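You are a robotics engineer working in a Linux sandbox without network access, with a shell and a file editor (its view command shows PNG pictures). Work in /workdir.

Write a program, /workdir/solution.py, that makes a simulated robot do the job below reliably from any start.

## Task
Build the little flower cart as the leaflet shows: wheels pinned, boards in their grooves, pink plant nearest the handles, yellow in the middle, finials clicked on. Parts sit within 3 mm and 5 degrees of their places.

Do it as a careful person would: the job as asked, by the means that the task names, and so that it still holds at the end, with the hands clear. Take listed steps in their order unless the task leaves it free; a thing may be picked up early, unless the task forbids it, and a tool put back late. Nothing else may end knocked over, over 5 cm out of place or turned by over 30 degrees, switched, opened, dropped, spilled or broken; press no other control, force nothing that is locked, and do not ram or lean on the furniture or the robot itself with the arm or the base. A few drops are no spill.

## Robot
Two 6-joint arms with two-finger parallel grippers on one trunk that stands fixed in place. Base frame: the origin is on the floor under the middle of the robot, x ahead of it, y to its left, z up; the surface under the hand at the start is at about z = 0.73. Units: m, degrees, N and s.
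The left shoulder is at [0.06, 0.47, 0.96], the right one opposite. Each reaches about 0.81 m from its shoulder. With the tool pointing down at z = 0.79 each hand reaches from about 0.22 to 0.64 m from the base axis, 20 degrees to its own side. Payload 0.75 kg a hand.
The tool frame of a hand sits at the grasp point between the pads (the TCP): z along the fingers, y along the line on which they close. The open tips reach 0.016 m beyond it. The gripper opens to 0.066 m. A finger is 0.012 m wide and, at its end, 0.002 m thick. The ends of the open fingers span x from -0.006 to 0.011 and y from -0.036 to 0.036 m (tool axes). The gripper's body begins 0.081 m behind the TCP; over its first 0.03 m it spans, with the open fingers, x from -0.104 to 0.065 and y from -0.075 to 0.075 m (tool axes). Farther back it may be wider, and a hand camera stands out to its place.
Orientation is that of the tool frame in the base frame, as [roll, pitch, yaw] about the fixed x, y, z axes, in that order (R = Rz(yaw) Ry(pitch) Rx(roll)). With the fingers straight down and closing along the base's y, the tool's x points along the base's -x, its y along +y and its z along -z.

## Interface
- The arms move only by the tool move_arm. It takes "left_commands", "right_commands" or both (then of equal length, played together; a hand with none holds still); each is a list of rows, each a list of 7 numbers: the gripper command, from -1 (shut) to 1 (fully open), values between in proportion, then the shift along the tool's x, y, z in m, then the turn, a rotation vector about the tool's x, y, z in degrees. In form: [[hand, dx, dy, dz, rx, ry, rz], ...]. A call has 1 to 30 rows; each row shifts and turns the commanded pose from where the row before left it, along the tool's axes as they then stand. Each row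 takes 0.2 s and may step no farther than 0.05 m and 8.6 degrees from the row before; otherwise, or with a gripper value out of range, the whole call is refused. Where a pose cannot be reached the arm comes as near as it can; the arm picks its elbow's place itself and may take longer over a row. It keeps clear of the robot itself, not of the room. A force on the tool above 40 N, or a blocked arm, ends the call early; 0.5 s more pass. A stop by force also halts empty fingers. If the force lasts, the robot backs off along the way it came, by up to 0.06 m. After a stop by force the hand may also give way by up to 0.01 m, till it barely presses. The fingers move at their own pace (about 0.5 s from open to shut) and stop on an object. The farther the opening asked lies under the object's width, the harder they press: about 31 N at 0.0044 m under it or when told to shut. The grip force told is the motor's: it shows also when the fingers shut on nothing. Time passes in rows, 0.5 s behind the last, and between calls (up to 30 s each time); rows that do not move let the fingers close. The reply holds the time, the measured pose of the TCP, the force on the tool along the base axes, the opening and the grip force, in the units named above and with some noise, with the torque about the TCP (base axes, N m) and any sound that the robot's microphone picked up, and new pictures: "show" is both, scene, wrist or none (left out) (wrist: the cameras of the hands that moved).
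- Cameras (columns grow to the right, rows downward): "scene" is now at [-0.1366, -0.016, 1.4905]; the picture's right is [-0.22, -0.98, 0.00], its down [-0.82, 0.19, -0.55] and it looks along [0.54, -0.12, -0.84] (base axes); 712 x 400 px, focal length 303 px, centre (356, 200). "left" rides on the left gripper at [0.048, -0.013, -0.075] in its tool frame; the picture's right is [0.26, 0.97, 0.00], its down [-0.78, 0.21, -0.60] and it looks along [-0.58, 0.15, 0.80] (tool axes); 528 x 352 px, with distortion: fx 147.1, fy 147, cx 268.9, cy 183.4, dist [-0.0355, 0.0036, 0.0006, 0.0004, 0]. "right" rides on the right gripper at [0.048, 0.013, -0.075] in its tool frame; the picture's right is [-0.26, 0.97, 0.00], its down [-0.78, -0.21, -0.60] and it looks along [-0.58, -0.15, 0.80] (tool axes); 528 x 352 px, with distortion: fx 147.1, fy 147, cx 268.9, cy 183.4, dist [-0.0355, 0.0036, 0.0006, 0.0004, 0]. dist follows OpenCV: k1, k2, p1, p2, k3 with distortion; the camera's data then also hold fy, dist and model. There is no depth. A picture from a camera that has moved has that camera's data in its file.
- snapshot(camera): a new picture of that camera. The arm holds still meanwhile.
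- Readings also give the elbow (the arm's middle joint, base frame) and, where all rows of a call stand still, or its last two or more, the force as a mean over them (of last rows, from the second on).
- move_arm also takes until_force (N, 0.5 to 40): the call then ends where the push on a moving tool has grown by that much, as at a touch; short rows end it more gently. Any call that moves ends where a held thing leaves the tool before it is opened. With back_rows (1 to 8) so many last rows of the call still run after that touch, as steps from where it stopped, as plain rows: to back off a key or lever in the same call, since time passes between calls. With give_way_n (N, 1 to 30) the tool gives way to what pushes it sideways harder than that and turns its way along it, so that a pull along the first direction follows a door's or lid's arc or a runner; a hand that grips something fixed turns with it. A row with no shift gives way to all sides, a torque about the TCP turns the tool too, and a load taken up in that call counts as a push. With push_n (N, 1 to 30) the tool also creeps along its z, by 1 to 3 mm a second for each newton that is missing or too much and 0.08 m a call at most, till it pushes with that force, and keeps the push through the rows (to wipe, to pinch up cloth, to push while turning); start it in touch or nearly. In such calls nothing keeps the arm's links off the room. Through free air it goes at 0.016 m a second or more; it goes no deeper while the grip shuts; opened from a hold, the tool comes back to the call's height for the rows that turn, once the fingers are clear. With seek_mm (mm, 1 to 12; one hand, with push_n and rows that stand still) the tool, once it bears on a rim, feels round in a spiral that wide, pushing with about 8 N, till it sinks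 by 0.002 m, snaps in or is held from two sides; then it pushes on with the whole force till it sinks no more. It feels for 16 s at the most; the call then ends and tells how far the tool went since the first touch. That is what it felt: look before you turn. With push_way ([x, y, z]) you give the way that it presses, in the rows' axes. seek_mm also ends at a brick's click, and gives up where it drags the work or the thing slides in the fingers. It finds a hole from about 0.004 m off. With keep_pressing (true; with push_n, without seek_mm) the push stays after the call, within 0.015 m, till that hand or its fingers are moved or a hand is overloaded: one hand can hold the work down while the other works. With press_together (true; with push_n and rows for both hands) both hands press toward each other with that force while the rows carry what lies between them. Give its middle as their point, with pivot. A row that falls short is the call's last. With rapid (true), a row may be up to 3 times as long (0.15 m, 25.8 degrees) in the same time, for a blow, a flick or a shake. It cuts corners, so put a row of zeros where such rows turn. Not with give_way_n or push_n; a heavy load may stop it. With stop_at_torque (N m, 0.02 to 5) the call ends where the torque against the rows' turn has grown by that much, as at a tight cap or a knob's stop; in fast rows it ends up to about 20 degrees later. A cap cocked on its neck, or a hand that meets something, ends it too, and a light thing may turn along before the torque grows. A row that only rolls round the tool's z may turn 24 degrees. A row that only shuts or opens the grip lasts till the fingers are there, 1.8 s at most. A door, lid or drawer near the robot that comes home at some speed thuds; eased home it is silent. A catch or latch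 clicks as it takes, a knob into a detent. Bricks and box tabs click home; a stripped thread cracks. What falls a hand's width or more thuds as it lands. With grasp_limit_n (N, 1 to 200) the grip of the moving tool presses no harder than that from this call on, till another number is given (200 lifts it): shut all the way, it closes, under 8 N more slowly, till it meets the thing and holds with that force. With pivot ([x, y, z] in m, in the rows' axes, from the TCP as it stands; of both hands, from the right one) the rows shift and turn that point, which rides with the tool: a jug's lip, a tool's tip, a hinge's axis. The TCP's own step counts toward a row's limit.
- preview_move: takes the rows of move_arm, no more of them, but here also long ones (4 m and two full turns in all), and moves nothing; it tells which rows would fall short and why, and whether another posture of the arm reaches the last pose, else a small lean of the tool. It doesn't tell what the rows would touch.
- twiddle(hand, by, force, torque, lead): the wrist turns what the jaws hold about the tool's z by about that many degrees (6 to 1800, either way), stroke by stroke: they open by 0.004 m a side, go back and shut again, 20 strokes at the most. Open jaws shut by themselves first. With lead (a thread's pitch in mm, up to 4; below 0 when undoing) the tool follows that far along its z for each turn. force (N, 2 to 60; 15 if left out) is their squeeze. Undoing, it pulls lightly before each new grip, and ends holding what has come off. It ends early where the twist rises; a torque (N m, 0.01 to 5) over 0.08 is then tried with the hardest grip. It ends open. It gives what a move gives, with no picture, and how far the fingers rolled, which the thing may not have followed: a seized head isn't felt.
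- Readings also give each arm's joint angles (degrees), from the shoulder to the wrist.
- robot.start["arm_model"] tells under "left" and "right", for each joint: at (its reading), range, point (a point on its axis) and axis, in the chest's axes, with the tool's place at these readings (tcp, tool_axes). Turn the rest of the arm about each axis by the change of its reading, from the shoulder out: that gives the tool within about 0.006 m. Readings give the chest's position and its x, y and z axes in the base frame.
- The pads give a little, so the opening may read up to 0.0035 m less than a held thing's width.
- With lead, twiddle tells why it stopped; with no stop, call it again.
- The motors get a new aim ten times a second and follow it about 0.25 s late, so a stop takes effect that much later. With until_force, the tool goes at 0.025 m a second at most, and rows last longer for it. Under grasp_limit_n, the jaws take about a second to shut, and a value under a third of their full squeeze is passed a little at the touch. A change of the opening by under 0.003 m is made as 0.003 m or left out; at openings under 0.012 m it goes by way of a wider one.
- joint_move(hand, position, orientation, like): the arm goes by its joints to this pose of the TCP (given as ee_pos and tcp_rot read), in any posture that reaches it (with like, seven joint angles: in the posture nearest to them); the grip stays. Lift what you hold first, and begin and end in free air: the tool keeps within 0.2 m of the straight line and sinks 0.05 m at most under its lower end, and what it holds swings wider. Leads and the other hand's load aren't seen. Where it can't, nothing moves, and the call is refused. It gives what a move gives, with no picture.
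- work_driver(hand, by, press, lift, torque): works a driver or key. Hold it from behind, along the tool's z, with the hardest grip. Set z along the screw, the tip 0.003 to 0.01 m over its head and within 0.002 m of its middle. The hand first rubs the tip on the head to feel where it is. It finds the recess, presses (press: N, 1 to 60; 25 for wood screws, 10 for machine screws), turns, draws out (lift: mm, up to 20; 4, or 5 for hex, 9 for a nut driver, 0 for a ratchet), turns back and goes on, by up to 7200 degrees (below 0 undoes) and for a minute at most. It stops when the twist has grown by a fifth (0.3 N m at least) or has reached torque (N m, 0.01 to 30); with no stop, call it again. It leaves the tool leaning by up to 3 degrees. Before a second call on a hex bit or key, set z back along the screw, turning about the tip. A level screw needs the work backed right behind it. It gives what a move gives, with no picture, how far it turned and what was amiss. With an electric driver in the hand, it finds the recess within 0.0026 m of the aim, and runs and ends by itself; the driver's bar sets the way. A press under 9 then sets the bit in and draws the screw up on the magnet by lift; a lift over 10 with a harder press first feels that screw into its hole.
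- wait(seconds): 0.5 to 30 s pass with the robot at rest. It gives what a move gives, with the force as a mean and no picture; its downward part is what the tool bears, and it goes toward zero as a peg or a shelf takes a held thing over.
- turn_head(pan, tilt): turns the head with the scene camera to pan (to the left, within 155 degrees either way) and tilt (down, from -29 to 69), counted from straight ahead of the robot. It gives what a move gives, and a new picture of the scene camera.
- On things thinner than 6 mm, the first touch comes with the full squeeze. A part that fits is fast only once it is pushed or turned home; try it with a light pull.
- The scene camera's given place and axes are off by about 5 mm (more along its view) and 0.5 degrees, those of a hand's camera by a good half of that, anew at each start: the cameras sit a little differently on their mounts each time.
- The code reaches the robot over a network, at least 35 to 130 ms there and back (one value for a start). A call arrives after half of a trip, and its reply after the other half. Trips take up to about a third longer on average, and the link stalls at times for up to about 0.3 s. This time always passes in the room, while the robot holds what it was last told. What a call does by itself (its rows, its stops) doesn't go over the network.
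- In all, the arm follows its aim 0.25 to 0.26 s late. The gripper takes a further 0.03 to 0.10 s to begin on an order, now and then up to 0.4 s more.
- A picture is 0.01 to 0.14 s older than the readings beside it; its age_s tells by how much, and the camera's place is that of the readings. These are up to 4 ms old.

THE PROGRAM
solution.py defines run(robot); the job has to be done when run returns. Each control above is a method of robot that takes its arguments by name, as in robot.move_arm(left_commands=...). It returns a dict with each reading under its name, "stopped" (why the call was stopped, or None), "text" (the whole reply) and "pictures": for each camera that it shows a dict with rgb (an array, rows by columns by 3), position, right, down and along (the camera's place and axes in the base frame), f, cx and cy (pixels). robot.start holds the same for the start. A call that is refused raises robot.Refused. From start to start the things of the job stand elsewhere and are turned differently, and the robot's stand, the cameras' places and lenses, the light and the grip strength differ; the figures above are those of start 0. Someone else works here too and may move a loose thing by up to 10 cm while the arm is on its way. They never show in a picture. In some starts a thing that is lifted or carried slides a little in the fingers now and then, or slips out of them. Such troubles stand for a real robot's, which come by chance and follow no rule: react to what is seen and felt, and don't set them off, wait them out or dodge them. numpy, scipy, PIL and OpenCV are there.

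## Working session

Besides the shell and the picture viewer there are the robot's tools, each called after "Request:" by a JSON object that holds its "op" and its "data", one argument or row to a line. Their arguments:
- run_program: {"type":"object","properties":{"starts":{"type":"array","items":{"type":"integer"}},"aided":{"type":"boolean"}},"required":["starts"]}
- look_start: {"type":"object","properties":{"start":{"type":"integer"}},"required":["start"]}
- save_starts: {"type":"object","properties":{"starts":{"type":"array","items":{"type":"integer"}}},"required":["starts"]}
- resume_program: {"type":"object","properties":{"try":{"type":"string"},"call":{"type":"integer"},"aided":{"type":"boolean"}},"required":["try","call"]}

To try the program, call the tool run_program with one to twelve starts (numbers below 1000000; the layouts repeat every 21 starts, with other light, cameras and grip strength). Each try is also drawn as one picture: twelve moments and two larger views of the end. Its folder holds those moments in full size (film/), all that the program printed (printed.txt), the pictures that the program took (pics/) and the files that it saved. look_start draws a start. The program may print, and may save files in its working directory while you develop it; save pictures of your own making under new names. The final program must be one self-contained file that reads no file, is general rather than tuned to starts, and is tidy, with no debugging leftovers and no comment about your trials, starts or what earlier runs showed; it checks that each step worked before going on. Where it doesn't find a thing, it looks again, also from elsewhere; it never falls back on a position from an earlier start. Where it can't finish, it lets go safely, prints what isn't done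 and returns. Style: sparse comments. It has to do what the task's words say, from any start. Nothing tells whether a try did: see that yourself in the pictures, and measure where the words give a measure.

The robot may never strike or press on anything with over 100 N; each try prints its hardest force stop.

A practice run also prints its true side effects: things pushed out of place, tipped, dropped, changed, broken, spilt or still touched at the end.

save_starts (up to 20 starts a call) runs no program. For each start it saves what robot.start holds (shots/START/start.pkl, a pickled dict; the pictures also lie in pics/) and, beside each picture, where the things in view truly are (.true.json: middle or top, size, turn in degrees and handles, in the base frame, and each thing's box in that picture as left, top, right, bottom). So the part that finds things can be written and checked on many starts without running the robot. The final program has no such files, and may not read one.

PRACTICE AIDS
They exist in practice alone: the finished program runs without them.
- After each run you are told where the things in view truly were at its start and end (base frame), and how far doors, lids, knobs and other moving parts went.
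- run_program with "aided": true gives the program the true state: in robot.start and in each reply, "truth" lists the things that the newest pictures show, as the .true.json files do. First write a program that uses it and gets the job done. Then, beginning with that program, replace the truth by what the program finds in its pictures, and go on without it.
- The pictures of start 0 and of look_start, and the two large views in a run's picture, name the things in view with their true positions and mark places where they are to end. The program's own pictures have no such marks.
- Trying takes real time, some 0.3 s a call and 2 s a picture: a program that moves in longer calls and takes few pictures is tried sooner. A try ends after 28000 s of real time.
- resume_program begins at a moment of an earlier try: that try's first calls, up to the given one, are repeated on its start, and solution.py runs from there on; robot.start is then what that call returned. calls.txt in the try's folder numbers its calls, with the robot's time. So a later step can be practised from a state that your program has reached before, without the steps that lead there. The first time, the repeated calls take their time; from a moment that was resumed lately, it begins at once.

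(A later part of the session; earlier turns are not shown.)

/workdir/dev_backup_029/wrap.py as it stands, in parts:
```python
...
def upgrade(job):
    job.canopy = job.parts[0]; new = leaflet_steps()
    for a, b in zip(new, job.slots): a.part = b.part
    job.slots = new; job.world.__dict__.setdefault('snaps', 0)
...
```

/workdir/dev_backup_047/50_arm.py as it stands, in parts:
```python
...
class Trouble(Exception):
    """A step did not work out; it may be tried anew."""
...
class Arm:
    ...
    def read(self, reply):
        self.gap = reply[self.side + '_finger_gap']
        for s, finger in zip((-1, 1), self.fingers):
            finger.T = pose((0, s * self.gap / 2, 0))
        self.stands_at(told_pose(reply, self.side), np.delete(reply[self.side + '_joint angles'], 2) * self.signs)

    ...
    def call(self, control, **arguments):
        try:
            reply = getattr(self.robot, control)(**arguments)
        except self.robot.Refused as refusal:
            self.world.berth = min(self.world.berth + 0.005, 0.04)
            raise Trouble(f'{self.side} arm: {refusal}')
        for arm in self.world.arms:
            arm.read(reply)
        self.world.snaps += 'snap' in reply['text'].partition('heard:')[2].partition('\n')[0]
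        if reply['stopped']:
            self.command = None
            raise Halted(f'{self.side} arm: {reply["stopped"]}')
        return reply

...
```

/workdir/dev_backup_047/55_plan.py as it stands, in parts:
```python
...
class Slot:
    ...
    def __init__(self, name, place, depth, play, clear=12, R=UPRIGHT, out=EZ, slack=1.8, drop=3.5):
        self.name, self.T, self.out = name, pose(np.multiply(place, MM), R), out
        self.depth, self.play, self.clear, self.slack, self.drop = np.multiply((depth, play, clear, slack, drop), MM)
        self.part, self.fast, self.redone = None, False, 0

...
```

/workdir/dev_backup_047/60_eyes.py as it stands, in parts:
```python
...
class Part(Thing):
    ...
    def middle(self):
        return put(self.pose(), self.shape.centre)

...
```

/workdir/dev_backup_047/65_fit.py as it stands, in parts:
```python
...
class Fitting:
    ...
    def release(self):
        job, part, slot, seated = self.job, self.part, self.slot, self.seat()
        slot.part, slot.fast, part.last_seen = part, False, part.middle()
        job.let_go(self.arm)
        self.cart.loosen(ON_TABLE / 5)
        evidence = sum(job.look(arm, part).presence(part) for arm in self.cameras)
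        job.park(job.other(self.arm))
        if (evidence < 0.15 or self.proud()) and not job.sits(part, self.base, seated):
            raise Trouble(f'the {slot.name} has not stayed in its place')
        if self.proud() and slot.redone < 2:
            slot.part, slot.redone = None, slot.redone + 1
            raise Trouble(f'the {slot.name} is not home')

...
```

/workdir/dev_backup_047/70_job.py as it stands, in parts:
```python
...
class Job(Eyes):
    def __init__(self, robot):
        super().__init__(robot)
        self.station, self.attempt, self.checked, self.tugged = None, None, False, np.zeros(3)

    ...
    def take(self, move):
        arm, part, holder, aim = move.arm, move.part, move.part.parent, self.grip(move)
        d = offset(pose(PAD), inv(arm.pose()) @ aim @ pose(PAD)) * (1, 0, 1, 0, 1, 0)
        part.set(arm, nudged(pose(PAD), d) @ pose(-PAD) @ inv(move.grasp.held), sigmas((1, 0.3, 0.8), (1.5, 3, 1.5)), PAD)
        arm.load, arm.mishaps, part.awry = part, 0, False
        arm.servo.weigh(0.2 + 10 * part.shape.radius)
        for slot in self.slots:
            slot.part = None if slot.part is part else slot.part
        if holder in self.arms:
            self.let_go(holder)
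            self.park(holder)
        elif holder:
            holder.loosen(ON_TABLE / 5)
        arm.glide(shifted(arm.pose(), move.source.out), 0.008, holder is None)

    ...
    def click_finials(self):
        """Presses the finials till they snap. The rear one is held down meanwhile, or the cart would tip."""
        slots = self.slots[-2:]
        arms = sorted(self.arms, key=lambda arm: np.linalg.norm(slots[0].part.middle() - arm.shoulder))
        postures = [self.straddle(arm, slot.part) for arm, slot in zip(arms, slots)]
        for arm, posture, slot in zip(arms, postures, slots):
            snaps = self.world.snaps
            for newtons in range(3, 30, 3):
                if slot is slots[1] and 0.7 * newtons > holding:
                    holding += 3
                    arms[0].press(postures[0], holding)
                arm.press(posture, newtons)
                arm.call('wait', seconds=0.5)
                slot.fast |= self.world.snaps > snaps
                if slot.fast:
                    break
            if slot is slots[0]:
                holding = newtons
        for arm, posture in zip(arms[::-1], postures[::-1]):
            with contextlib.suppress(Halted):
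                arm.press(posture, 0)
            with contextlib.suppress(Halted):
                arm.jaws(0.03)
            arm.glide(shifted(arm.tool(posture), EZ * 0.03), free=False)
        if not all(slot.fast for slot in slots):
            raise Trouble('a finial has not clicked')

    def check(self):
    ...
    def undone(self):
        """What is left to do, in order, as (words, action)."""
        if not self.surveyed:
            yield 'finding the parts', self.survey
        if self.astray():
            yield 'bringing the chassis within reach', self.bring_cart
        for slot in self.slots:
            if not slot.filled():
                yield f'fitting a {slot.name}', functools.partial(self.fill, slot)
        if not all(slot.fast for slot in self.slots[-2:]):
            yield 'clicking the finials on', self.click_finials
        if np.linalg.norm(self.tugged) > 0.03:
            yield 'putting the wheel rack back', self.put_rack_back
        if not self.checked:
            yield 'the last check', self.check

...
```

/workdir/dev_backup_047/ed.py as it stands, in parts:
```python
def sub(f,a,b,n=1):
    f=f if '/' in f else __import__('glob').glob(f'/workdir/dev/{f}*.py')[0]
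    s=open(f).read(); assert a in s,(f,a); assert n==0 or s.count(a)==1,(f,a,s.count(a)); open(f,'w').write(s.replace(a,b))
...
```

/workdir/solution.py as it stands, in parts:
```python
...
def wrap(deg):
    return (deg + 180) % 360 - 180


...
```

```bash
cd /workdir && cat dev/ed.py dev/build.py; grep -n "fast" dev/*.py | grep -v "^dev/[0-9]"; python - <<'E'
exec(open('dev/ed.py').read())
sub('50', """self.world.snaps += 'snap' in reply['text'].partition('heard:')[2].partition('\\n')[0]""",
 """self.world.snaps += reply['text'].partition('heard:')[2].partition('\\n')[0].count('snap')""")
sub('55', "self.part, self.fast, self.redone = None, False, 0", "self.part, self.redone = None, 0")
sub('65', "slot.part, slot.fast, part.last_seen = part, False, part.middle()", "slot.part, part.last_seen = part, part.middle()")
sub('70', "self.station, self.attempt, self.checked, self.tugged = None, None, False, np.zeros(3)",
 "self.station, self.attempt, self.tugged = None, None, np.zeros(3)\n        self.clicked = self.checked = False")
sub('70', "        slot.part = None\n        for _ in range(8):", "        slot.part, self.clicked = None, False\n        for _ in range(8):")
sub('70', """                slot.fast |= self.world.snaps > snaps
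                if slot.fast:
                    break""", """                if self.world.snaps > snaps:
                    break""")
sub('70', """        if not all(slot.fast for slot in slots):
            raise Trouble('a finial has not clicked')
""", """        if self.world.snaps < len(slots):
            raise Trouble('a finial has not clicked')
        self.clicked = True
""")
sub('70', "if not all(slot.fast for slot in self.slots[-2:]):", "if not self.clicked:")
E
diff -r dev dev_backup_047 | grep -v "^Only"; sed -n 225,262p dev/55_plan.py
```

```text
def sub(f,a,b,n=1):
    f=f if '/' in f else __import__('glob').glob(f'/workdir/dev/{f}*.py')[0]
    s=open(f).read(); assert a in s,(f,a); assert n==0 or s.count(a)==1,(f,a,s.count(a)); open(f,'w').write(s.replace(a,b))
def cut(f,a,b,new):
    """replace from the start of a up to (not including) b"""
    f=f if '/' in f else __import__('glob').glob(f'/workdir/dev/{f}*.py')[0]
    s=open(f).read(); assert s.count(a)==1,(f,a,s.count(a)); i=s.index(a); j=s.index(b,i+1) if b else len(s); open(f,'w').write(s[:i]+new+s[j:])
"""build.py [final] [last=N] [resume=RUN:STEP] [verbose=1] [hook=file] [states=1]"""
import sys,glob,pickle,base64,zlib
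o=dict(a.split('=') if '=' in a else (a,1) for a in sys.argv[1:])
src=''.join(open(f).read() for f in sorted(glob.glob('/workdir/dev/[0-9][0-9]_*.py')))
if 'final' not in o:
    src+=open('/workdir/dev/wrap.py').read()+'\nLAST=%s; VERBOSE=%s; SAVE_STATES=%s; RESUME=HOOK=None\n'%(o.get('last',99),o.get('verbose',0),o.get('states',0))
    if 'resume' in o:
        r,s=o['resume'].split(':'); f=glob.glob(f'/workdir/runs/{r}*/ck{int(s):02d}.pkl')[0]; b=open(f,'rb').read()
        print(f,'call',pickle.loads(b)[0]); src+='import base64,zlib\nRESUME=pickle.loads(zlib.decompress(base64.b64decode(%r)))\n'%base64.b64encode(zlib.compress(b))
    if 'hook' in o: src+=open(o['hook']).read()
compile(src,'solution.py','exec'); open('/workdir/solution.py','w').write(src)
dev/off.py:39:    def click(s): s.slots[-1].fast=s.slots[-2].fast=True
dev/wrap.py:141:    for a, b in zip(new, job.slots): a.part, a.fast = b.part, b.fast
diff -r dev/50_arm.py dev_backup_047/50_arm.py
192c192
<         self.world.snaps += reply['text'].partition('heard:')[2].partition('\n')[0].count('snap')
---
>         self.world.snaps += 'snap' in reply['text'].partition('heard:')[2].partition('\n')[0]
diff -r dev/55_plan.py dev_backup_047/55_plan.py
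240c240
<         self.part, self.redone = None, 0
---
>         self.part, self.fast, self.redone = None, False, 0
diff -r dev/65_fit.py dev_backup_047/65_fit.py
127c127
<         slot.part, part.last_seen = part, part.middle()
---
>         slot.part, slot.fast, part.last_seen = part, False, part.middle()
diff -r dev/70_job.py dev_backup_047/70_job.py
11,12c11
<         self.station, self.attempt, self.tugged = None, None, np.zeros(3)
<         self.clicked = self.checked = False
---
>         self.station, self.attempt, self.checked, self.tugged = None, None, False, np.zeros(3)
327c326
<         slot.part, self.clicked = None, False
---
>         slot.part = None
380c379,380
<                 if self.world.snaps > snaps:
---
>                 slot.fast |= self.world.snaps > snaps
>                 if slot.fast:
390c390
<         if self.world.snaps < len(slots):
---
>         if not all(slot.fast for slot in slots):
392d391
<         self.clicked = True
428c427
<         if not self.clicked:
---
>         if not all(slot.fast for slot in self.slots[-2:]):
                   leaning((0, 0, 3), 18, 12, 3, ANY_TILT) + end_on(-12, 12)
                   + lying((0, 0, 3), 19, 14, (0, 25, -25), 1) + lying((0, 0, -1), 24.5, 10, (50, -50), 1), ROUND, [(0, 0, -12)]),
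    **{name + ' plant': Kind(shape, [Rest(UPRIGHT, 1), Rest(ry(90), 360, 12)],
                             leaning((0, 0, 38), 46, 20, 2, (*TILTS, 68, -68, 85, -85, 110, -110), blind=5), ROUND, [(0, 0, 0)])
       for name, shape in PLANTS.items()}}


class Slot:
    """A part's place on the chassis (mm). It goes in against the direction `out`, by `depth` from the first touch,
    and finds its way in from `play` off; on its way there it keeps `clear` above that. It is home within `slack`,
    and may be let go from as high as `drop`."""

    def __init__(self, name, place, depth, play, clear=12, R=UPRIGHT, out=EZ, slack=1.8, drop=3.5):
        self.name, self.T, self.out = name, pose(np.multiply(place, MM), R), out
        self.depth, self.play, self.clear, self.slack, self.drop = np.multiply((depth, play, clear, slack, drop), MM)
        self.part, self.redone = None, 0

    def filled(self):
        return self.part is not None and self.part.parent is not None and not self.part.held()


def leaflet_steps():
    sides = (-1, 1)
    return [*(Slot('wheel', (40, s * 62.2, 39), 40.8, 3, 8, rx(90), s * EY, 0.8, 1.3) for s in sides[::-1]),
            *(Slot('linch pin', (40, s * 80.8, 45), 19, 0.5, drop=7) for s in sides),
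            Slot('tail board', (-90, 0, 75), 34, 0.4, R=rz(90)),
            *(Slot('side board', (0, s * 42, 75), 34, 0.4) for s in sides),
            *(Slot(name + ' plant', (x, 0, 56), 8, 1.8, 45) for name, x in zip(PLANTS, (-53, 0, 53))),
            *(Slot('pole', (s * 109, 0, 56), 24, 1.5, 30) for s in sides),
            Slot('canopy', (0, 0, 153), 24, 1.8),
            *(Slot('finial', (s * 109, 0, 214), 8, 1.4, slack=2.8) for s in sides)]


# ---------------------------------------------------------------- choosing arm and grasp

DRAGGED = EZ * MM
```

```bash
cd /workdir && sed -n 128,188p dev/wrap.py
```

```text
            if o[1] == 'obj': return made[o[2]]
            if o[1] == 'box': return Shape([box(UNKNOWN, *zip(o[2], o[3]))])
            if o[1] == 'view': v = object.__new__(View); v.f, v.c, v.dist, v.size = o[2:]; return v
            return SPY if o[1] == 'robot' else None if o[1] == 'none' else SHARED.get(o[1])
        if isinstance(o, list): return [dec(x) for x in o]
        if isinstance(o, dict): return {k: dec(v) for k, v in o.items()}
        return o
    for k, v in objs.items(): made[k].__dict__.update(dec(v[1]))
    for o in made.values():
        if type(o).__name__ == 'Part' and o.kind is None: o.kind = KINDS[o.name]
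    return dec(root)
def upgrade(job):
    new = leaflet_steps()
    for a, b in zip(new, job.slots): a.part, a.fast = b.part, b.fast
    for p in job.parts + job.racks: p.__dict__.setdefault('last_seen', None); p.__dict__.setdefault('shunned', []); p.__dict__.setdefault('awry', p.__dict__.get('dropped', False))
    for a in job.arms: a.__dict__.setdefault('mishaps', 0)
    job.slots = new; d = job.__dict__; d.setdefault('checked', False); d.setdefault('chance', np.random.default_rng(0)); d['tugged'] = d['tugged'] if np.ndim(d.get('tugged')) else np.zeros(3); job.world.__dict__.setdefault('berth', 0.015); job.world.__dict__.setdefault('strangers', []); d.setdefault('surveyed', job.cart.found())
    d.setdefault('station', job.cart.pose() if job.cart.found() and job.cart.T[0, 3] < 0.39 else None)
class Enough(BaseException): pass
def step_index(job):
    words, action = next(job.undone(), ('', None))
    if action is None: return 19
    if isinstance(action, functools.partial): return 2 + job.slots.index(action.args[0])
    return {'survey': 0, 'bring_cart': 1, 'click_finials': 17, 'put_rack_back': 18, 'check': 18}[action.__name__]
DONE = set()
def on_step(job, *a):
    i = step_index(job); flush()
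    if i not in DONE:
        DONE.add(i); note('STEP', i, 'cpu %.0f' % (time.process_time() - T0))
        try:
            if SAVE_CK: b = pickle.dumps((SPY.n, i, pack(job))); open('ck%02d.pkl' % i, 'wb').write(b)
        except Exception as e: note('CKFAIL', repr(e))
    if i > LAST: raise Enough()
SAVE_CK = True
for name in ('survey', 'bring_cart', 'fill', 'click_finials', 'put_rack_back', 'check'): before(Job, name, on_step)
def guarded(name):
    f = getattr(Job, name)
    @functools.wraps(f)
    def g(*a, **k):
        try: return f(*a, **k)
        except Exception as e:
            if not isinstance(e, Trouble): flush(); note('EXC', traceback.format_exc()); LASTT[0] = repr(e)
            raise
    setattr(Job, name, g)
for name in ('survey', 'bring_cart', 'fill', 'click_finials', 'put_rack_back', 'check', 'recover'): guarded(name)
traced(Eyes, 'sits', lambda r, s, p, *a: (flush(), note('SITS', p.name, r)))
real_run = run
def run(robot):
    global SPY, LOGF, Job
    LOGF = open('log.txt', 'w'); SPY = Spy(robot, RESUME[0] if RESUME else 0)
    if RESUME:
        job = unpack(RESUME[2]); upgrade(job)
        if HOOK: HOOK(job)
    else: job = Job(SPY)
    JOB[0] = job; Job = lambda robot: job
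    try:
        real_run(SPY); flush(); note('END', step_index(job), [(s.name[:4], mm(offset(s.T, inv(job.cart.pose()) @ s.part.pose())[:3])) for s in job.slots if s.filled() and job.cart.found()])
    except Enough: print('ended at step', step_index(job))
    except Exception:
        flush(); note(traceback.format_exc()); print('failed', traceback.format_exc()[-200:])
    pickle.dump(TRUTH, open('truth.pkl', 'wb'))
```

```bash
cd /workdir && python - <<'E'
exec(open('dev/ed.py').read())
sub('dev/wrap.py', "a.part, a.fast = b.part, b.fast", "a.part = b.part")
sub('dev/wrap.py', "d.setdefault('checked', False);", "d.setdefault('checked', False); d.setdefault('clicked', False);")
sub('dev/off.py', "s.slots[-1].fast=s.slots[-2].fast=True", "s.clicked=True")
E
python dev/build.py final && wc solution.py && awk 'length>130' solution.py && python -m pyflakes solution.py 2>&1 | head; cp solution.py solution_run048.py
```

```text
  2690  16801 134008 solution.py
python3.13: No module named pyflakes
```

```bash
cd /workdir && grep -n "clicked\|snaps" solution.py && sed -n '/def click_finials/,/def check/p' solution.py && python -c "import solution"
```

```text
696:        self.strangers, self.snaps, self.berth = [], 0, 0.015
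1207:        self.world.snaps += reply['text'].partition('heard:')[2].partition('\n')[0].count('snap')
1747:        view = View(self.robot.snapshot(camera=camera.name)['pictures'][camera.name])
2205:        self.clicked = self.checked = False
2520:        slot.part, self.clicked = None, False
2566:            snaps = self.world.snaps
2573:                if self.world.snaps > snaps:
2583:        if self.world.snaps < len(slots):
2584:            raise Trouble('a finial has not clicked')
2585:        self.clicked = True
2621:        if not self.clicked:
    def click_finials(self):
        """Presses the finials till they snap. The rear one is held down meanwhile, or the cart would tip."""
        slots = self.slots[-2:]
        arms = sorted(self.arms, key=lambda arm: np.linalg.norm(slots[0].part.middle() - arm.shoulder))
        postures = [self.straddle(arm, slot.part) for arm, slot in zip(arms, slots)]
        for arm, posture, slot in zip(arms, postures, slots):
            snaps = self.world.snaps
            for newtons in range(3, 30, 3):
                if slot is slots[1] and 0.7 * newtons > holding:
                    holding += 3
                    arms[0].press(postures[0], holding)
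                arm.press(posture, newtons)
                arm.call('wait', seconds=0.5)
                if self.world.snaps > snaps:
                    break
            if slot is slots[0]:
                holding = newtons
        for arm, posture in zip(arms[::-1], postures[::-1]):
            with contextlib.suppress(Halted):
                arm.press(posture, 0)
            with contextlib.suppress(Halted):
                arm.jaws(0.03)
            arm.glide(shifted(arm.tool(posture), EZ * 0.03), free=False)
        if self.world.snaps < len(slots):
            raise Trouble('a finial has not clicked')
        self.clicked = True

    def check(self):
```

Request:
{"op": "run_program", "data": {
  "starts": [123,124,125,126,127,128,129,130,131,132,133,134]
}}

```text
start 123: the program ran to its end; ended at 1979 s after 1458 calls; force stops 0; side effects: none; picture: runs/048_start123/film.png
truly, at the start (base frame, m): cart chassis middle [0.394, 0.005, 0.777], turned -96.0 degrees; side board middle [0.435, 0.279, 0.755], turned -92.0 degrees; side board middle [0.485, 0.277, 0.755], turned -92.0 degrees; tail board middle [0.535, 0.275, 0.755], turned -92.0 degrees; cart wheel middle [0.56, -0.189, 0.782], turned -58.0 degrees; canopy pole middle [0.617, -0.282, 0.813], turned -58.0 degrees; cart wheel middle [0.611, -0.157, 0.782], turned -58.0 degrees; canopy pole middle [0.668, -0.251, 0.813], turned -58.0 degrees; striped canopy middle [0.681, 0.393, 0.754], turned 73.0 degrees; pink potted plant middle [0.427, -0.217, 0.766], turned 169.0 degrees; yellow potted plant middle [0.348, -0.337, 0.766], turned 77.0 degrees; purple potted plant middle [0.475, -0.367, 0.766], turned 169.0 degrees; ball finial middle [0.529, 0.482, 0.739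], turned -98.0 degrees; ball finial middle [0.367, 0.188, 0.739], turned -161.0 degrees; board rack middle [0.485, 0.277, 0.739], turned -92.0 degrees
truly, at the end (base frame, m): cart chassis middle [0.348, 0.02, 0.777], turned -90.0 degrees; side board middle [0.306, -0.001, 0.805], turned -90.0 degrees; side board middle [0.39, 0.0, 0.805], turned -90.0 degrees; tail board middle [0.348, 0.089, 0.805], turned 0.0 degrees; cart wheel middle [0.41, -0.04, 0.769], turned 90.0 degrees; linch pin middle [0.268, -0.042, 0.774], turned -59.0 degrees; canopy pole middle [0.349, -0.11, 0.863], turned -27.0 degrees; cart wheel middle [0.286, -0.041, 0.768], turned 90.0 degrees; linch pin middle [0.428, -0.04, 0.774], turned 93.0 degrees; striped canopy middle [0.348, -0.001, 0.907], turned -90.0 degrees; pink potted plant middle [0.347, 0.052, 0.822], turned 158.0 degrees; yellow potted plant middle [0.347, -0.001, 0.822], turned 167.0 degrees; purple potted plant middle [0.347, -0.054, 0.822], turned -118.0 degrees; ball finial middle [0.349, -0.11, 0.944], turned 42.0 degrees; ball finial middle [0.348, 0.109, 0.944], turned 141.0 degrees; flower dish middle [0.475, -0.55, 0.738], turned -90.0 degrees
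Trouble with fitting a yellow plant: the canopy is not where it was
The flower cart is built.

start 124: the program ran to its end; ended at 2878 s after 2060 calls; force stops 0; side effects: none; picture: runs/048_start124/film.png
truly, at the start (base frame, m): cart chassis middle [0.411, 0.082, 0.777], turned 33.0 degrees; side board middle [0.423, 0.367, 0.755], turned -99.0 degrees; side board middle [0.473, 0.359, 0.755], turned -99.0 degrees; tail board middle [0.522, 0.351, 0.755], turned -99.0 degrees; cart wheel middle [0.548, -0.211, 0.782], turned -93.0 degrees; canopy pole middle [0.541, -0.32, 0.813], turned -93.0 degrees; cart wheel middle [0.608, -0.214, 0.782], turned -93.0 degrees; canopy pole middle [0.601, -0.324, 0.813], turned -93.0 degrees; striped canopy middle [0.67, 0.185, 0.754], turned -90.0 degrees; pink potted plant middle [0.341, -0.248, 0.766], turned -172.0 degrees; yellow potted plant middle [0.345, -0.313, 0.766], turned 88.0 degrees; purple potted plant middle [0.378, -0.156, 0.766], turned 85.0 degrees; candelabra foot middle [0.505, -0.715, 0.789], turned -90.0 degrees; drip pan middle [0.45, -0.845, 0.736], turned -90.0 degrees; flower dish middle [0.475, -0.55, 0.738], turned -90.0 degrees; drip pan middle [0.45, -0.927, 0.736], turned -90.0 degrees
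truly, at the end (base frame, m): cart chassis middle [0.341, 0.021, 0.777], turned -89.0 degrees; side board middle [0.3, -0.001, 0.805], turned -89.0 degrees; side board middle [0.384, 0.001, 0.805], turned -89.0 degrees; tail board middle [0.34, 0.09, 0.805], turned 1.0 degrees; cart wheel middle [0.404, -0.039, 0.768], turned -89.0 degrees; linch pin middle [0.262, -0.042, 0.774], turned -127.0 degrees; canopy pole middle [0.344, -0.109, 0.863], turned -57.0 degrees; cart wheel middle [0.281, -0.041, 0.768], turned -89.0 degrees; linch pin middle [0.424, -0.039, 0.774], turned -125.0 degrees; striped canopy middle [0.342, 0.0, 0.907], turned -89.0 degrees; pink potted plant middle [0.34, 0.054, 0.822], turned 149.0 degrees; yellow potted plant middle [0.342, 0.0, 0.822], turned 44.0 degrees; purple potted plant middle [0.343, -0.052, 0.822], turned 68.0 degrees; ball finial middle [0.34, 0.109, 0.944], turned 50.0 degrees; ball finial middle [0.344, -0.109, 0.944], turned 105.0 degrees; flower dish middle [0.475, -0.55, 0.738], turned -90.0 degrees
Trouble with fitting a linch pin: the linch pin has not stayed in its place
The flower cart is built.

start 125: the program ran to its end; ended at 2936 s after 2039 calls; force stops 0; side effects: none; picture: runs/048_start125/film.png
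truly, at the start (base frame, m): cart chassis middle [0.412, 0.07, 0.777], turned -113.0 degrees; side board middle [0.39, 0.352, 0.755], turned -81.0 degrees; side board middle [0.439, 0.36, 0.755], turned -81.0 degrees; tail board middle [0.489, 0.367, 0.755], turned -81.0 degrees; cart wheel middle [0.555, -0.2, 0.782], turned -90.0 degrees; linch pin middle [0.438, -0.186, 0.736], turned 126.0 degrees; canopy pole middle [0.555, -0.31, 0.813], turned -90.0 degrees; cart wheel middle [0.615, -0.2, 0.782], turned -90.0 degrees; canopy pole middle [0.615, -0.31, 0.813], turned -90.0 degrees; striped canopy middle [0.651, 0.159, 0.754], turned -81.0 degrees; pink potted plant middle [0.375, -0.154, 0.766], turned -75.0 degrees; yellow potted plant middle [0.415, -0.277, 0.766], turned 90.0 degrees; purple potted plant middle [0.386, -0.382, 0.766], turned -15.0 degrees; board rack middle [0.439, 0.36, 0.739], turned -81.0 degrees; wheel rack middle [0.585, -0.245, 0.743], turned -90.0 degrees
truly, at the end (base frame, m): cart chassis middle [0.331, 0.034, 0.777], turned -90.0 degrees; side board middle [0.289, 0.014, 0.805], turned -90.0 degrees; tail board middle [0.331, 0.104, 0.805], turned 0.0 degrees; cart wheel middle [0.393, -0.026, 0.768], turned -90.0 degrees; linch pin middle [0.251, -0.027, 0.774], turned -6.0 degrees; canopy pole middle [0.332, -0.096, 0.863], turned -57.0 degrees; cart wheel middle [0.27, -0.027, 0.768], turned -90.0 degrees; linch pin middle [0.413, -0.025, 0.774], turned -120.0 degrees; striped canopy middle [0.332, 0.013, 0.907], turned -90.0 degrees; pink potted plant middle [0.331, 0.067, 0.822], turned -98.0 degrees; yellow potted plant middle [0.332, 0.014, 0.822], turned 157.0 degrees; purple potted plant middle [0.332, -0.039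, 0.822], turned -43.0 degrees; ball finial middle [0.331, 0.123, 0.944], turned -177.0 degrees; ball finial middle [0.333, -0.096, 0.944], turned 134.0 degrees; flower dish middle [0.475, -0.55, 0.738], turned -90.0 degrees; leaflet middle [0.422, 0.791, 0.863], turned -180.0 degrees
Trouble with fitting a linch pin: the linch pin has not stayed in its place
Trouble with fitting a linch pin: the linch pin is not where it was
The flower cart is built.

start 126: the program ran to its end; ended at 2035 s after 1570 calls; force stops 0; side effects: none; picture: runs/048_start126/film.png
truly, at the start (base frame, m): cart chassis middle [0.443, 0.02, 0.777], turned 89.0 degrees; side board middle [0.423, 0.309, 0.755], turned -87.0 degrees; side board middle [0.473, 0.312, 0.755], turned -87.0 degrees; tail board middle [0.523, 0.315, 0.755], turned -87.0 degrees; cart wheel middle [0.552, -0.227, 0.782], turned -88.0 degrees; linch pin middle [0.554, -0.287, 0.756], turned -88.0 degrees; canopy pole middle [0.556, -0.337, 0.813], turned -88.0 degrees; cart wheel middle [0.612, -0.224, 0.782], turned -88.0 degrees; linch pin middle [0.614, -0.284, 0.756], turned -88.0 degrees; canopy pole middle [0.616, -0.334, 0.813], turned -88.0 degrees; striped canopy middle [0.625, 0.213, 0.754], turned -93.0 degrees; pink potted plant middle [0.468, -0.198, 0.766], turned -85.0 degrees; yellow potted plant middle [0.32, -0.331, 0.766], turned -66.0 degrees; purple potted plant middle [0.36, -0.244, 0.766], turned 62.0 degrees; ball finial middle [0.597, 0.478, 0.739], turned -61.0 degrees; ball finial middle [0.607, 0.045, 0.739], turned 159.0 degrees
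truly, at the end (base frame, m): cart chassis middle [0.343, 0.021, 0.777], turned -90.0 degrees; side board middle [0.301, -0.001, 0.805], turned -90.0 degrees; side board middle [0.385, 0.001, 0.805], turned -90.0 degrees; tail board middle [0.342, 0.09, 0.805], turned 0.0 degrees; cart wheel middle [0.406, -0.04, 0.768], turned -90.0 degrees; canopy pole middle [0.345, -0.109, 0.863], turned -54.0 degrees; cart wheel middle [0.282, -0.041, 0.768], turned -90.0 degrees; linch pin middle [0.424, -0.04, 0.774], turned 81.0 degrees; striped canopy middle [0.344, 0.0, 0.907], turned -90.0 degrees; pink potted plant middle [0.343, 0.053, 0.822], turned -68.0 degrees; yellow potted plant middle [0.343, -0.001, 0.822], turned 24.0 degrees; purple potted plant middle [0.343, -0.053, 0.822], turned 130.0 degrees; ball finial middle [0.343, 0.109, 0.944], turned -149.0 degrees; ball finial middle [0.345, -0.11, 0.944], turned 110.0 degrees; flower dish middle [0.475, -0.55, 0.738], turned -90.0 degrees; leaflet middle [0.423, 0.791, 0.863], turned 180.0 degrees
The flower cart is built.

start 127: the program ran to its end; ended at 1887 s after 1502 calls; force stops 0; side effects: none; picture: runs/048_start127/film.png
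truly, at the start (base frame, m): cart chassis middle [0.512, 0.028, 0.777], turned -90.0 degrees; side board middle [0.473, 0.294, 0.755], turned -88.0 degrees; side board middle [0.523, 0.296, 0.755], turned -88.0 degrees; tail board middle [0.573, 0.298, 0.755], turned -88.0 degrees; cart wheel middle [0.606, -0.206, 0.782], turned -112.0 degrees; canopy pole middle [0.565, -0.308, 0.813], turned -112.0 degrees; cart wheel middle [0.662, -0.229, 0.782], turned -112.0 degrees; canopy pole middle [0.62, -0.331, 0.813], turned -112.0 degrees; striped canopy middle [0.67, 0.185, 0.754], turned -90.0 degrees; pink potted plant middle [0.362, -0.104, 0.766], turned 44.0 degrees; yellow potted plant middle [0.32, -0.336, 0.766], turned 90.0 degrees; purple potted plant middle [0.324, -0.193, 0.766], turned -1.0 degrees; ball finial middle [0.388, 0.384, 0.739], turned 123.0 degrees; ball finial middle [0.649, 0.417, 0.739], turned -56.0 degrees
truly, at the end (base frame, m): cart chassis middle [0.352, 0.024, 0.777], turned -89.0 degrees; side board middle [0.31, 0.002, 0.805], turned -89.0 degrees; side board middle [0.394, 0.004, 0.805], turned -89.0 degrees; tail board middle [0.35, 0.093, 0.805], turned 2.0 degrees; cart wheel middle [0.414, -0.036, 0.768], turned -89.0 degrees; linch pin middle [0.272, -0.039, 0.774], turned -49.0 degrees; canopy pole middle [0.355, -0.107, 0.863], turned -81.0 degrees; cart wheel middle [0.291, -0.039, 0.769], turned -89.0 degrees; linch pin middle [0.433, -0.036, 0.774], turned 69.0 degrees; canopy pole middle [0.35, 0.112, 0.863], turned -40.0 degrees; striped canopy middle [0.352, 0.003, 0.907], turned -89.0 degrees; pink potted plant middle [0.35, 0.055, 0.822], turned 24.0 degrees; yellow potted plant middle [0.353, 0.004,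 0.822], turned 41.0 degrees; purple potted plant middle [0.354, -0.049, 0.822], turned 56.0 degrees; ball finial middle [0.35, 0.112, 0.944], turned 143.0 degrees; ball finial middle [0.355, -0.107, 0.944], turned 110.0 degrees
The flower cart is built.

start 128: the program ran to its end; ended at 1909 s after 1583 calls; force stops 0; side effects: none; picture: runs/048_start128/film.png
truly, at the start (base frame, m): cart chassis middle [0.48, 0.059, 0.777], turned -83.0 degrees; side board middle [0.376, 0.36, 0.755], turned -99.0 degrees; side board middle [0.425, 0.353, 0.755], turned -99.0 degrees; tail board middle [0.475, 0.346, 0.755], turned -99.0 degrees; cart wheel middle [0.564, -0.249, 0.782], turned -86.0 degrees; linch pin middle [0.568, -0.309, 0.756], turned -86.0 degrees; canopy pole middle [0.572, -0.358, 0.813], turned -86.0 degrees; cart wheel middle [0.624, -0.245, 0.782], turned -86.0 degrees; canopy pole middle [0.631, -0.354, 0.813], turned -86.0 degrees; striped canopy middle [0.67, 0.185, 0.754], turned -90.0 degrees; pink potted plant middle [0.411, -0.171, 0.766], turned 176.0 degrees; yellow potted plant middle [0.44, -0.373, 0.766], turned 97.0 degrees; purple potted plant middle [0.228, -0.233, 0.766], turned -97.0 degrees; ball finial middle [0.629, 0.373, 0.739], turned -156.0 degrees; ball finial middle [0.661, 0.474, 0.739], turned -173.0 degrees; board rack middle [0.425, 0.353, 0.739], turned -99.0 degrees
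truly, at the end (base frame, m): cart chassis middle [0.351, 0.023, 0.777], turned -90.0 degrees; side board middle [0.31, 0.002, 0.805], turned -90.0 degrees; side board middle [0.393, 0.002, 0.805], turned -90.0 degrees; tail board middle [0.352, 0.092, 0.805], turned 0.0 degrees; cart wheel middle [0.413, -0.038, 0.768], turned -90.0 degrees; linch pin middle [0.27, -0.038, 0.774], turned -63.0 degrees; canopy pole middle [0.351, -0.107, 0.863], turned -52.0 degrees; cart wheel middle [0.289, -0.038, 0.768], turned -90.0 degrees; linch pin middle [0.432, -0.039, 0.774], turned 92.0 degrees; striped canopy middle [0.352, 0.002, 0.907], turned -90.0 degrees; pink potted plant middle [0.351, 0.054, 0.822], turned -153.0 degrees; yellow potted plant middle [0.352, 0.002, 0.822], turned -180.0 degrees; purple potted plant middle [0.351, -0.051, 0.822], turned 165.0 degrees; ball finial middle [0.353, 0.111, 0.944], turned 85.0 degrees; ball finial middle [0.351, -0.108, 0.944], turned 108.0 degrees; leaflet middle [0.423, 0.791, 0.863], turned 180.0 degrees
The flower cart is built.

start 129: the program ran to its end; ended at 2759 s after 2026 calls; force stops 0; side effects: none; picture: runs/048_start129/film.png
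truly, at the start (base frame, m): cart chassis middle [0.363, 0.062, 0.777], turned 80.0 degrees; side board middle [0.346, 0.33, 0.755], turned -82.0 degrees; side board middle [0.395, 0.337, 0.755], turned -82.0 degrees; tail board middle [0.445, 0.344, 0.755], turned -82.0 degrees; cart wheel middle [0.621, -0.066, 0.782], turned -91.0 degrees; linch pin middle [0.563, -0.173, 0.736], turned -98.0 degrees; canopy pole middle [0.619, -0.176, 0.813], turned -91.0 degrees; cart wheel middle [0.681, -0.068, 0.782], turned -91.0 degrees; linch pin middle [0.515, -0.28, 0.736], turned -179.0 degrees; canopy pole middle [0.679, -0.178, 0.813], turned -91.0 degrees; striped canopy middle [0.591, 0.26, 0.754], turned -104.0 degrees; pink potted plant middle [0.474, -0.135, 0.766], turned 13.0 degrees; yellow potted plant middle [0.386, -0.362, 0.766], turned -170.0 degrees; purple potted plant middle [0.443, -0.216, 0.766], turned -78.0 degrees; ball finial middle [0.505, 0.491, 0.739], turned 143.0 degrees; ball finial middle [0.523, -0.013, 0.739], turned 106.0 degrees
truly, at the end (base frame, m): cart chassis middle [0.358, 0.02, 0.777], turned -89.0 degrees; side board middle [0.316, -0.001, 0.805], turned -89.0 degrees; side board middle [0.4, 0.0, 0.805], turned -89.0 degrees; tail board middle [0.356, 0.09, 0.805], turned 1.0 degrees; cart wheel middle [0.419, -0.04, 0.768], turned 91.0 degrees; linch pin middle [0.277, -0.042, 0.774], turned 107.0 degrees; canopy pole middle [0.359, -0.109, 0.863], turned -81.0 degrees; cart wheel middle [0.296, -0.041, 0.768], turned -89.0 degrees; linch pin middle [0.438, -0.04, 0.774], turned 146.0 degrees; striped canopy middle [0.359, 0.0, 0.907], turned -89.0 degrees; pink potted plant middle [0.357, 0.053, 0.822], turned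 23.0 degrees; yellow potted plant middle [0.357, -0.001, 0.822], turned -79.0 degrees; purple potted plant middle [0.358, -0.053, 0.822], turned -89.0 degrees; ball finial middle [0.357, 0.109, 0.944], turned 92.0 degrees; ball finial middle [0.36, -0.11, 0.944], turned 118.0 degrees; flower dish middle [0.475, -0.55, 0.738], turned -90.0 degrees
Trouble with fitting a wheel: right arm: stopped (right hand): the held thing left the tool; the commanded pose is now the measured one
Trouble with fitting a yellow plant: the canopy is not where it was
The flower cart is built.

start 130: the program ran to its end; ended at 1930 s after 1552 calls; force stops 0; side effects: none; picture: runs/048_start130/film.png
truly, at the start (base frame, m): cart chassis middle [0.34, 0.04, 0.777], turned -73.0 degrees; side board middle [0.347, 0.327, 0.755], turned -91.0 degrees; side board middle [0.397, 0.326, 0.755], turned -91.0 degrees; tail board middle [0.447, 0.325, 0.755], turned -91.0 degrees; cart wheel middle [0.616, -0.214, 0.782], turned -117.0 degrees; canopy pole middle [0.566, -0.312, 0.813], turned -117.0 degrees; cart wheel middle [0.67, -0.241, 0.782], turned -117.0 degrees; canopy pole middle [0.62, -0.339, 0.813], turned -117.0 degrees; striped canopy middle [0.598, 0.218, 0.754], turned -78.0 degrees; pink potted plant middle [0.583, 0.033, 0.766], turned 100.0 degrees; yellow potted plant middle [0.34, -0.259, 0.766], turned -6.0 degrees; purple potted plant middle [0.477, -0.276, 0.766], turned -2.0 degrees; ball finial middle [0.576, 0.495, 0.739], turned -61.0 degrees; board rack middle [0.397, 0.326, 0.739], turned -91.0 degrees; wheel rack middle [0.623, -0.268, 0.743], turned -117.0 degrees
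truly, at the end (base frame, m): cart chassis middle [0.351, 0.025, 0.777], turned -90.0 degrees; side board middle [0.309, 0.004, 0.805], turned -90.0 degrees; side board middle [0.393, 0.004, 0.805], turned -90.0 degrees; cart wheel middle [0.413, -0.036, 0.768], turned -90.0 degrees; linch pin middle [0.271, -0.036, 0.774], turned -41.0 degrees; canopy pole middle [0.351, -0.106, 0.863], turned -89.0 degrees; cart wheel middle [0.289, -0.036, 0.769], turned -90.0 degrees; linch pin middle [0.432, -0.036, 0.774], turned 60.0 degrees; striped canopy middle [0.351, 0.004, 0.907], turned -90.0 degrees; pink potted plant middle [0.35, 0.057, 0.822], turned 178.0 degrees; yellow potted plant middle [0.351, 0.004, 0.822], turned 160.0 degrees; purple potted plant middle [0.351, -0.049, 0.822], turned 1.0 degrees; ball finial middle [0.351, 0.113, 0.944], turned 166.0 degrees; ball finial middle [0.351, -0.106, 0.944], turned 157.0 degrees; flower dish middle [0.475, -0.55, 0.738], turned -90.0 degrees; leaflet middle [0.422, 0.791, 0.863], turned -180.0 degrees
Trouble with fitting a yellow plant: right arm: stopped in row 9 (right hand): the held thing left the tool; the commanded pose is now the measured one
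Trouble with fitting a yellow plant: right arm: stopped in row 6 (right hand): the held thing left the tool; the commanded pose is now the measured one
The flower cart is built.

start 131: the program ran to its end; ended at 2246 s after 1720 calls; force stops 0; side effects: none; picture: runs/048_start131/film.png
truly, at the start (base frame, m): cart chassis middle [0.515, 0.126, 0.777], turned -90.0 degrees; side board middle [0.357, 0.44, 0.755], turned -118.0 degrees; side board middle [0.401, 0.416, 0.755], turned -118.0 degrees; tail board middle [0.445, 0.393, 0.755], turned -118.0 degrees; cart wheel middle [0.6, -0.107, 0.782], turned -98.0 degrees; linch pin middle [0.422, -0.125, 0.736], turned -10.0 degrees; canopy pole middle [0.584, -0.216, 0.813], turned -98.0 degrees; cart wheel middle [0.659, -0.115, 0.782], turned -98.0 degrees; canopy pole middle [0.644, -0.224, 0.813], turned -98.0 degrees; striped canopy middle [0.67, 0.285, 0.754], turned -90.0 degrees; pink potted plant middle [0.317, 0.018, 0.766], turned -172.0 degrees; yellow potted plant middle [0.342, -0.186, 0.766], turned 174.0 degrees; purple potted plant middle [0.339, 0.132, 0.766], turned 156.0 degrees; ball finial middle [0.544, 0.399, 0.739], turned -176.0 degrees; board rack middle [0.401, 0.416, 0.739], turned -118.0 degrees
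truly, at the end (base frame, m): cart chassis middle [0.348, 0.018, 0.777], turned -89.0 degrees; side board middle [0.389, -0.002, 0.805], turned 91.0 degrees; side board middle [0.306, -0.004, 0.805], turned 91.0 degrees; tail board middle [0.347, 0.087, 0.805], turned -179.0 degrees; cart wheel middle [0.41, -0.042, 0.768], turned -89.0 degrees; linch pin middle [0.429, -0.042, 0.774], turned 26.0 degrees; canopy pole middle [0.349, -0.112, 0.863], turned -81.0 degrees; cart wheel middle [0.286, -0.044, 0.768], turned -89.0 degrees; linch pin middle [0.268, -0.044, 0.774], turned -68.0 degrees; striped canopy middle [0.348, -0.003, 0.907], turned -89.0 degrees; pink potted plant middle [0.346, 0.05, 0.822], turned -161.0 degrees; yellow potted plant middle [0.348, -0.003, 0.822], turned -137.0 degrees; purple potted plant middle [0.349, -0.056, 0.822], turned 156.0 degrees; ball finial middle [0.347, 0.106, 0.944], turned 55.0 degrees; ball finial middle [0.35, -0.112, 0.944], turned 115.0 degrees; board rack middle [0.399, 0.417, 0.739], turned -118.0 degrees
Trouble with fitting a linch pin: the linch pin is not where it was
The flower cart is built.

start 132: the program ran to its end; ended at 2063 s after 1569 calls; force stops 0; side effects: none; picture: runs/048_start132/film.png
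truly, at the start (base frame, m): cart chassis middle [0.434, 0.073, 0.777], turned -90.0 degrees; side board middle [0.371, 0.382, 0.755], turned -127.0 degrees; side board middle [0.412, 0.352, 0.755], turned -127.0 degrees; tail board middle [0.452, 0.322, 0.755], turned -127.0 degrees; cart wheel middle [0.587, -0.213, 0.782], turned -73.0 degrees; canopy pole middle [0.619, -0.318, 0.813], turned -73.0 degrees; cart wheel middle [0.645, -0.195, 0.782], turned -73.0 degrees; canopy pole middle [0.676, -0.301, 0.813], turned -73.0 degrees; striped canopy middle [0.648, 0.175, 0.754], turned -87.0 degrees; pink potted plant middle [0.416, -0.116, 0.766], turned 127.0 degrees; yellow potted plant middle [0.373, -0.379, 0.766], turned -90.0 degrees; purple potted plant middle [0.257, -0.159, 0.766], turned -69.0 degrees; ball finial middle [0.559, -0.089, 0.739], turned 37.0 degrees; board rack middle [0.412, 0.352, 0.739], turned -127.0 degrees
truly, at the end (base frame, m): cart chassis middle [0.353, 0.027, 0.777], turned -89.0 degrees; side board middle [0.311, 0.005, 0.805], turned 91.0 degrees; side board middle [0.395, 0.008, 0.805], turned 91.0 degrees; tail board middle [0.351, 0.097, 0.805], turned -179.0 degrees; cart wheel middle [0.415, -0.032, 0.768], turned -89.0 degrees; canopy pole middle [0.355, -0.103, 0.863], turned -40.0 degrees; cart wheel middle [0.292, -0.035, 0.769], turned -89.0 degrees; linch pin middle [0.434, -0.032, 0.774], turned 94.0 degrees; canopy pole middle [0.351, 0.116, 0.863], turned -29.0 degrees; striped canopy middle [0.353, 0.006, 0.907], turned -89.0 degrees; pink potted plant middle [0.352, 0.06, 0.822], turned 137.0 degrees; yellow potted plant middle [0.353, 0.007, 0.822], turned 10.0 degrees; purple potted plant middle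 [0.354, -0.046, 0.822], turned -134.0 degrees; ball finial middle [0.355, -0.103, 0.944], turned 119.0 degrees; ball finial middle [0.352, 0.116, 0.944], turned -153.0 degrees; flower dish middle [0.475, -0.55, 0.738], turned -90.0 degrees
The flower cart is built.

start 133: the program ran to its end; ended at 2035 s after 1641 calls; force stops 0; side effects: none; picture: runs/048_start133/film.png
truly, at the start (base frame, m): cart chassis middle [0.503, 0.069, 0.777], turned -91.0 degrees; side board middle [0.336, 0.399, 0.755], turned -102.0 degrees; side board middle [0.385, 0.389, 0.755], turned -102.0 degrees; tail board middle [0.434, 0.378, 0.755], turned -102.0 degrees; cart wheel middle [0.528, -0.179, 0.782], turned -57.0 degrees; canopy pole middle [0.587, -0.271, 0.813], turned -57.0 degrees; cart wheel middle [0.578, -0.146, 0.782], turned -57.0 degrees; canopy pole middle [0.638, -0.238, 0.813], turned -57.0 degrees; striped canopy middle [0.67, 0.235, 0.754], turned -90.0 degrees; pink potted plant middle [0.336, 0.016, 0.766], turned -122.0 degrees; yellow potted plant middle [0.321, -0.238, 0.766], turned -143.0 degrees; purple potted plant middle [0.326, -0.137, 0.766], turned -34.0 degrees; ball finial middle [0.439, 0.532, 0.739], turned -175.0 degrees; ball finial middle [0.64, 0.388, 0.739], turned -147.0 degrees; board rack middle [0.385, 0.389, 0.739], turned -102.0 degrees; wheel rack middle [0.577, -0.2, 0.743], turned -57.0 degrees
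truly, at the end (base frame, m): cart chassis middle [0.351, 0.016, 0.777], turned -91.0 degrees; side board middle [0.393, -0.006, 0.805], turned -91.0 degrees; side board middle [0.31, -0.005, 0.805], turned -91.0 degrees; tail board middle [0.352, 0.085, 0.805], turned 0.0 degrees; cart wheel middle [0.412, -0.046, 0.768], turned 89.0 degrees; linch pin middle [0.27, -0.045, 0.774], turned -49.0 degrees; canopy pole middle [0.35, -0.114, 0.863], turned -28.0 degrees; cart wheel middle [0.29, -0.045, 0.768], turned 89.0 degrees; linch pin middle [0.432, -0.046, 0.774], turned -46.0 degrees; striped canopy middle [0.351, -0.005, 0.907], turned -91.0 degrees; pink potted plant middle [0.351, 0.049, 0.822], turned -113.0 degrees; yellow potted plant middle [0.351, -0.006, 0.822], turned 170.0 degrees; purple potted plant middle [0.35, -0.058, 0.822], turned 4.0 degrees; ball finial middle [0.353, 0.105, 0.944], turned 96.0 degrees; ball finial middle [0.35, -0.114, 0.944], turned 128.0 degrees; board rack middle [0.385, 0.389, 0.739], turned -102.0 degrees
The flower cart is built.

start 134: the program ran to its end; ended at 1921 s after 1547 calls; force stops 0; side effects: none; picture: runs/048_start134/film.png
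truly, at the start (base frame, m): cart chassis middle [0.453, 0.061, 0.777], turned 34.0 degrees; side board middle [0.51, 0.381, 0.755], turned -94.0 degrees; side board middle [0.56, 0.378, 0.755], turned -94.0 degrees; tail board middle [0.61, 0.375, 0.755], turned -94.0 degrees; cart wheel middle [0.585, -0.164, 0.782], turned -85.0 degrees; canopy pole middle [0.595, -0.273, 0.813], turned -85.0 degrees; cart wheel middle [0.645, -0.158, 0.782], turned -85.0 degrees; canopy pole middle [0.655, -0.268, 0.813], turned -85.0 degrees; striped canopy middle [0.712, 0.172, 0.754], turned -90.0 degrees; pink potted plant middle [0.51, -0.242, 0.766], turned 177.0 degrees; yellow potted plant middle [0.516, -0.36, 0.766], turned -127.0 degrees; purple potted plant middle [0.404, -0.315, 0.766], turned -61.0 degrees; ball finial middle [0.367, 0.395, 0.739], turned 101.0 degrees; ball finial middle [0.403, 0.351, 0.739], turned 92.0 degrees; drip pan middle [0.5, -0.795, 0.736], turned -90.0 degrees; candelabra foot middle [0.555, -0.665, 0.789], turned -90.0 degrees
truly, at the end (base frame, m): cart chassis middle [0.351, 0.025, 0.777], turned -89.0 degrees; side board middle [0.309, 0.003, 0.805], turned -89.0 degrees; side board middle [0.393, 0.005, 0.805], turned -89.0 degrees; tail board middle [0.35, 0.094, 0.805], turned 1.0 degrees; cart wheel middle [0.413, -0.036, 0.768], turned -89.0 degrees; linch pin middle [0.271, -0.038, 0.774], turned -48.0 degrees; canopy pole middle [0.352, -0.106, 0.863], turned -57.0 degrees; cart wheel middle [0.29, -0.037, 0.769], turned -89.0 degrees; linch pin middle [0.432, -0.035, 0.774], turned 69.0 degrees; striped canopy middle [0.352, 0.003, 0.907], turned -89.0 degrees; pink potted plant middle [0.35, 0.058, 0.822], turned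 -160.0 degrees; yellow potted plant middle [0.351, 0.004, 0.822], turned -106.0 degrees; purple potted plant middle [0.352, -0.049, 0.822], turned 16.0 degrees; ball finial middle [0.351, 0.113, 0.944], turned 147.0 degrees; ball finial middle [0.352, -0.106, 0.944], turned 135.0 degrees; flower dish middle [0.525, -0.5, 0.738], turned -90.0 degrees
The flower cart is built.
```

```bash
cd /workdir; ls runs/048_start125 runs/048_start125/film; ls runs/048_start125/pics | wc -l; cat runs/048_start125/printed.txt; cat dev/sm.py | head -30
```

```text
runs/048_start125:
calls.txt
film
film.png
pics
printed.txt
solution.py

runs/048_start125/film:
00_0s.png
01_103s.png
02_249s.png
03_450s.png
04_769s.png
05_1013s.png
06_1286s.png
07_1648s.png
08_1904s.png
09_2188s.png
10_2633s.png
11_2936s.png
692
Trouble with fitting a linch pin: the linch pin has not stayed in its place
Trouble with fitting a linch pin: the linch pin is not where it was
The flower cart is built.
"""sm.py RUN : compact summary"""
import sys,glob,re
for pat in sys.argv[1:]:
  for d in sorted(glob.glob(f'/workdir/runs/{pat}*')):
    try: L=open(d+'/log.txt').read().split('\n')
    except OSError: continue
    out=last=''
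    for l in L:
        m=re.match(r'#(\d+) \S+ (\S+) ?(.*)',l)
        if not m: continue
        n,k,r=m.groups()
        if k=='STEP': out+=' |%s@%s'%(r.split()[0],n)
        elif k=='TAKE': x=re.match(r'(.*) (left|right) cost (\S+) .* tilt (\d+) (\d+)',r); out+=' %s:%s%s'%(x[1][:4],x[2][0],x[3])
        elif k=='touch': out+='.'
        elif k=='watch': out+='w' if r[0]=='2' else '-'
        elif k=='tipped': out+='t'
        elif k=='SOUND': out+='<%s>'%r[9:-2]
        elif k=='TRUTH' and (int(n)<45 or 'leaflet' in r) or k=='STOP' and 'left the tool' in r: pass
        elif k=='END': out+=' END%s@%s'%(r.split()[0],n)
        elif k in('RECOVER','STOP','TRUTH','Traceback','NOTE'):
            r=r.replace('the held thing left the tool; the commanded pose is now the measured one','SLIP')
            out+=' *' if r==last else '\n   %s@%s %s'%(k[:3],n,r[:80])+' ::'; last=r
        elif k=='find' and 'False' in r: out+='?'
        elif k=='RELEASED':
            v=max(abs(float(x)) for x in re.findall(r'-?\d+\.\d*',r.split(']]')[0]))
            if v>1.2: out+='(%.1f)'%v
    print(d.split('/')[-1],re.sub(r'\n  \n','\n',out).rstrip())
```

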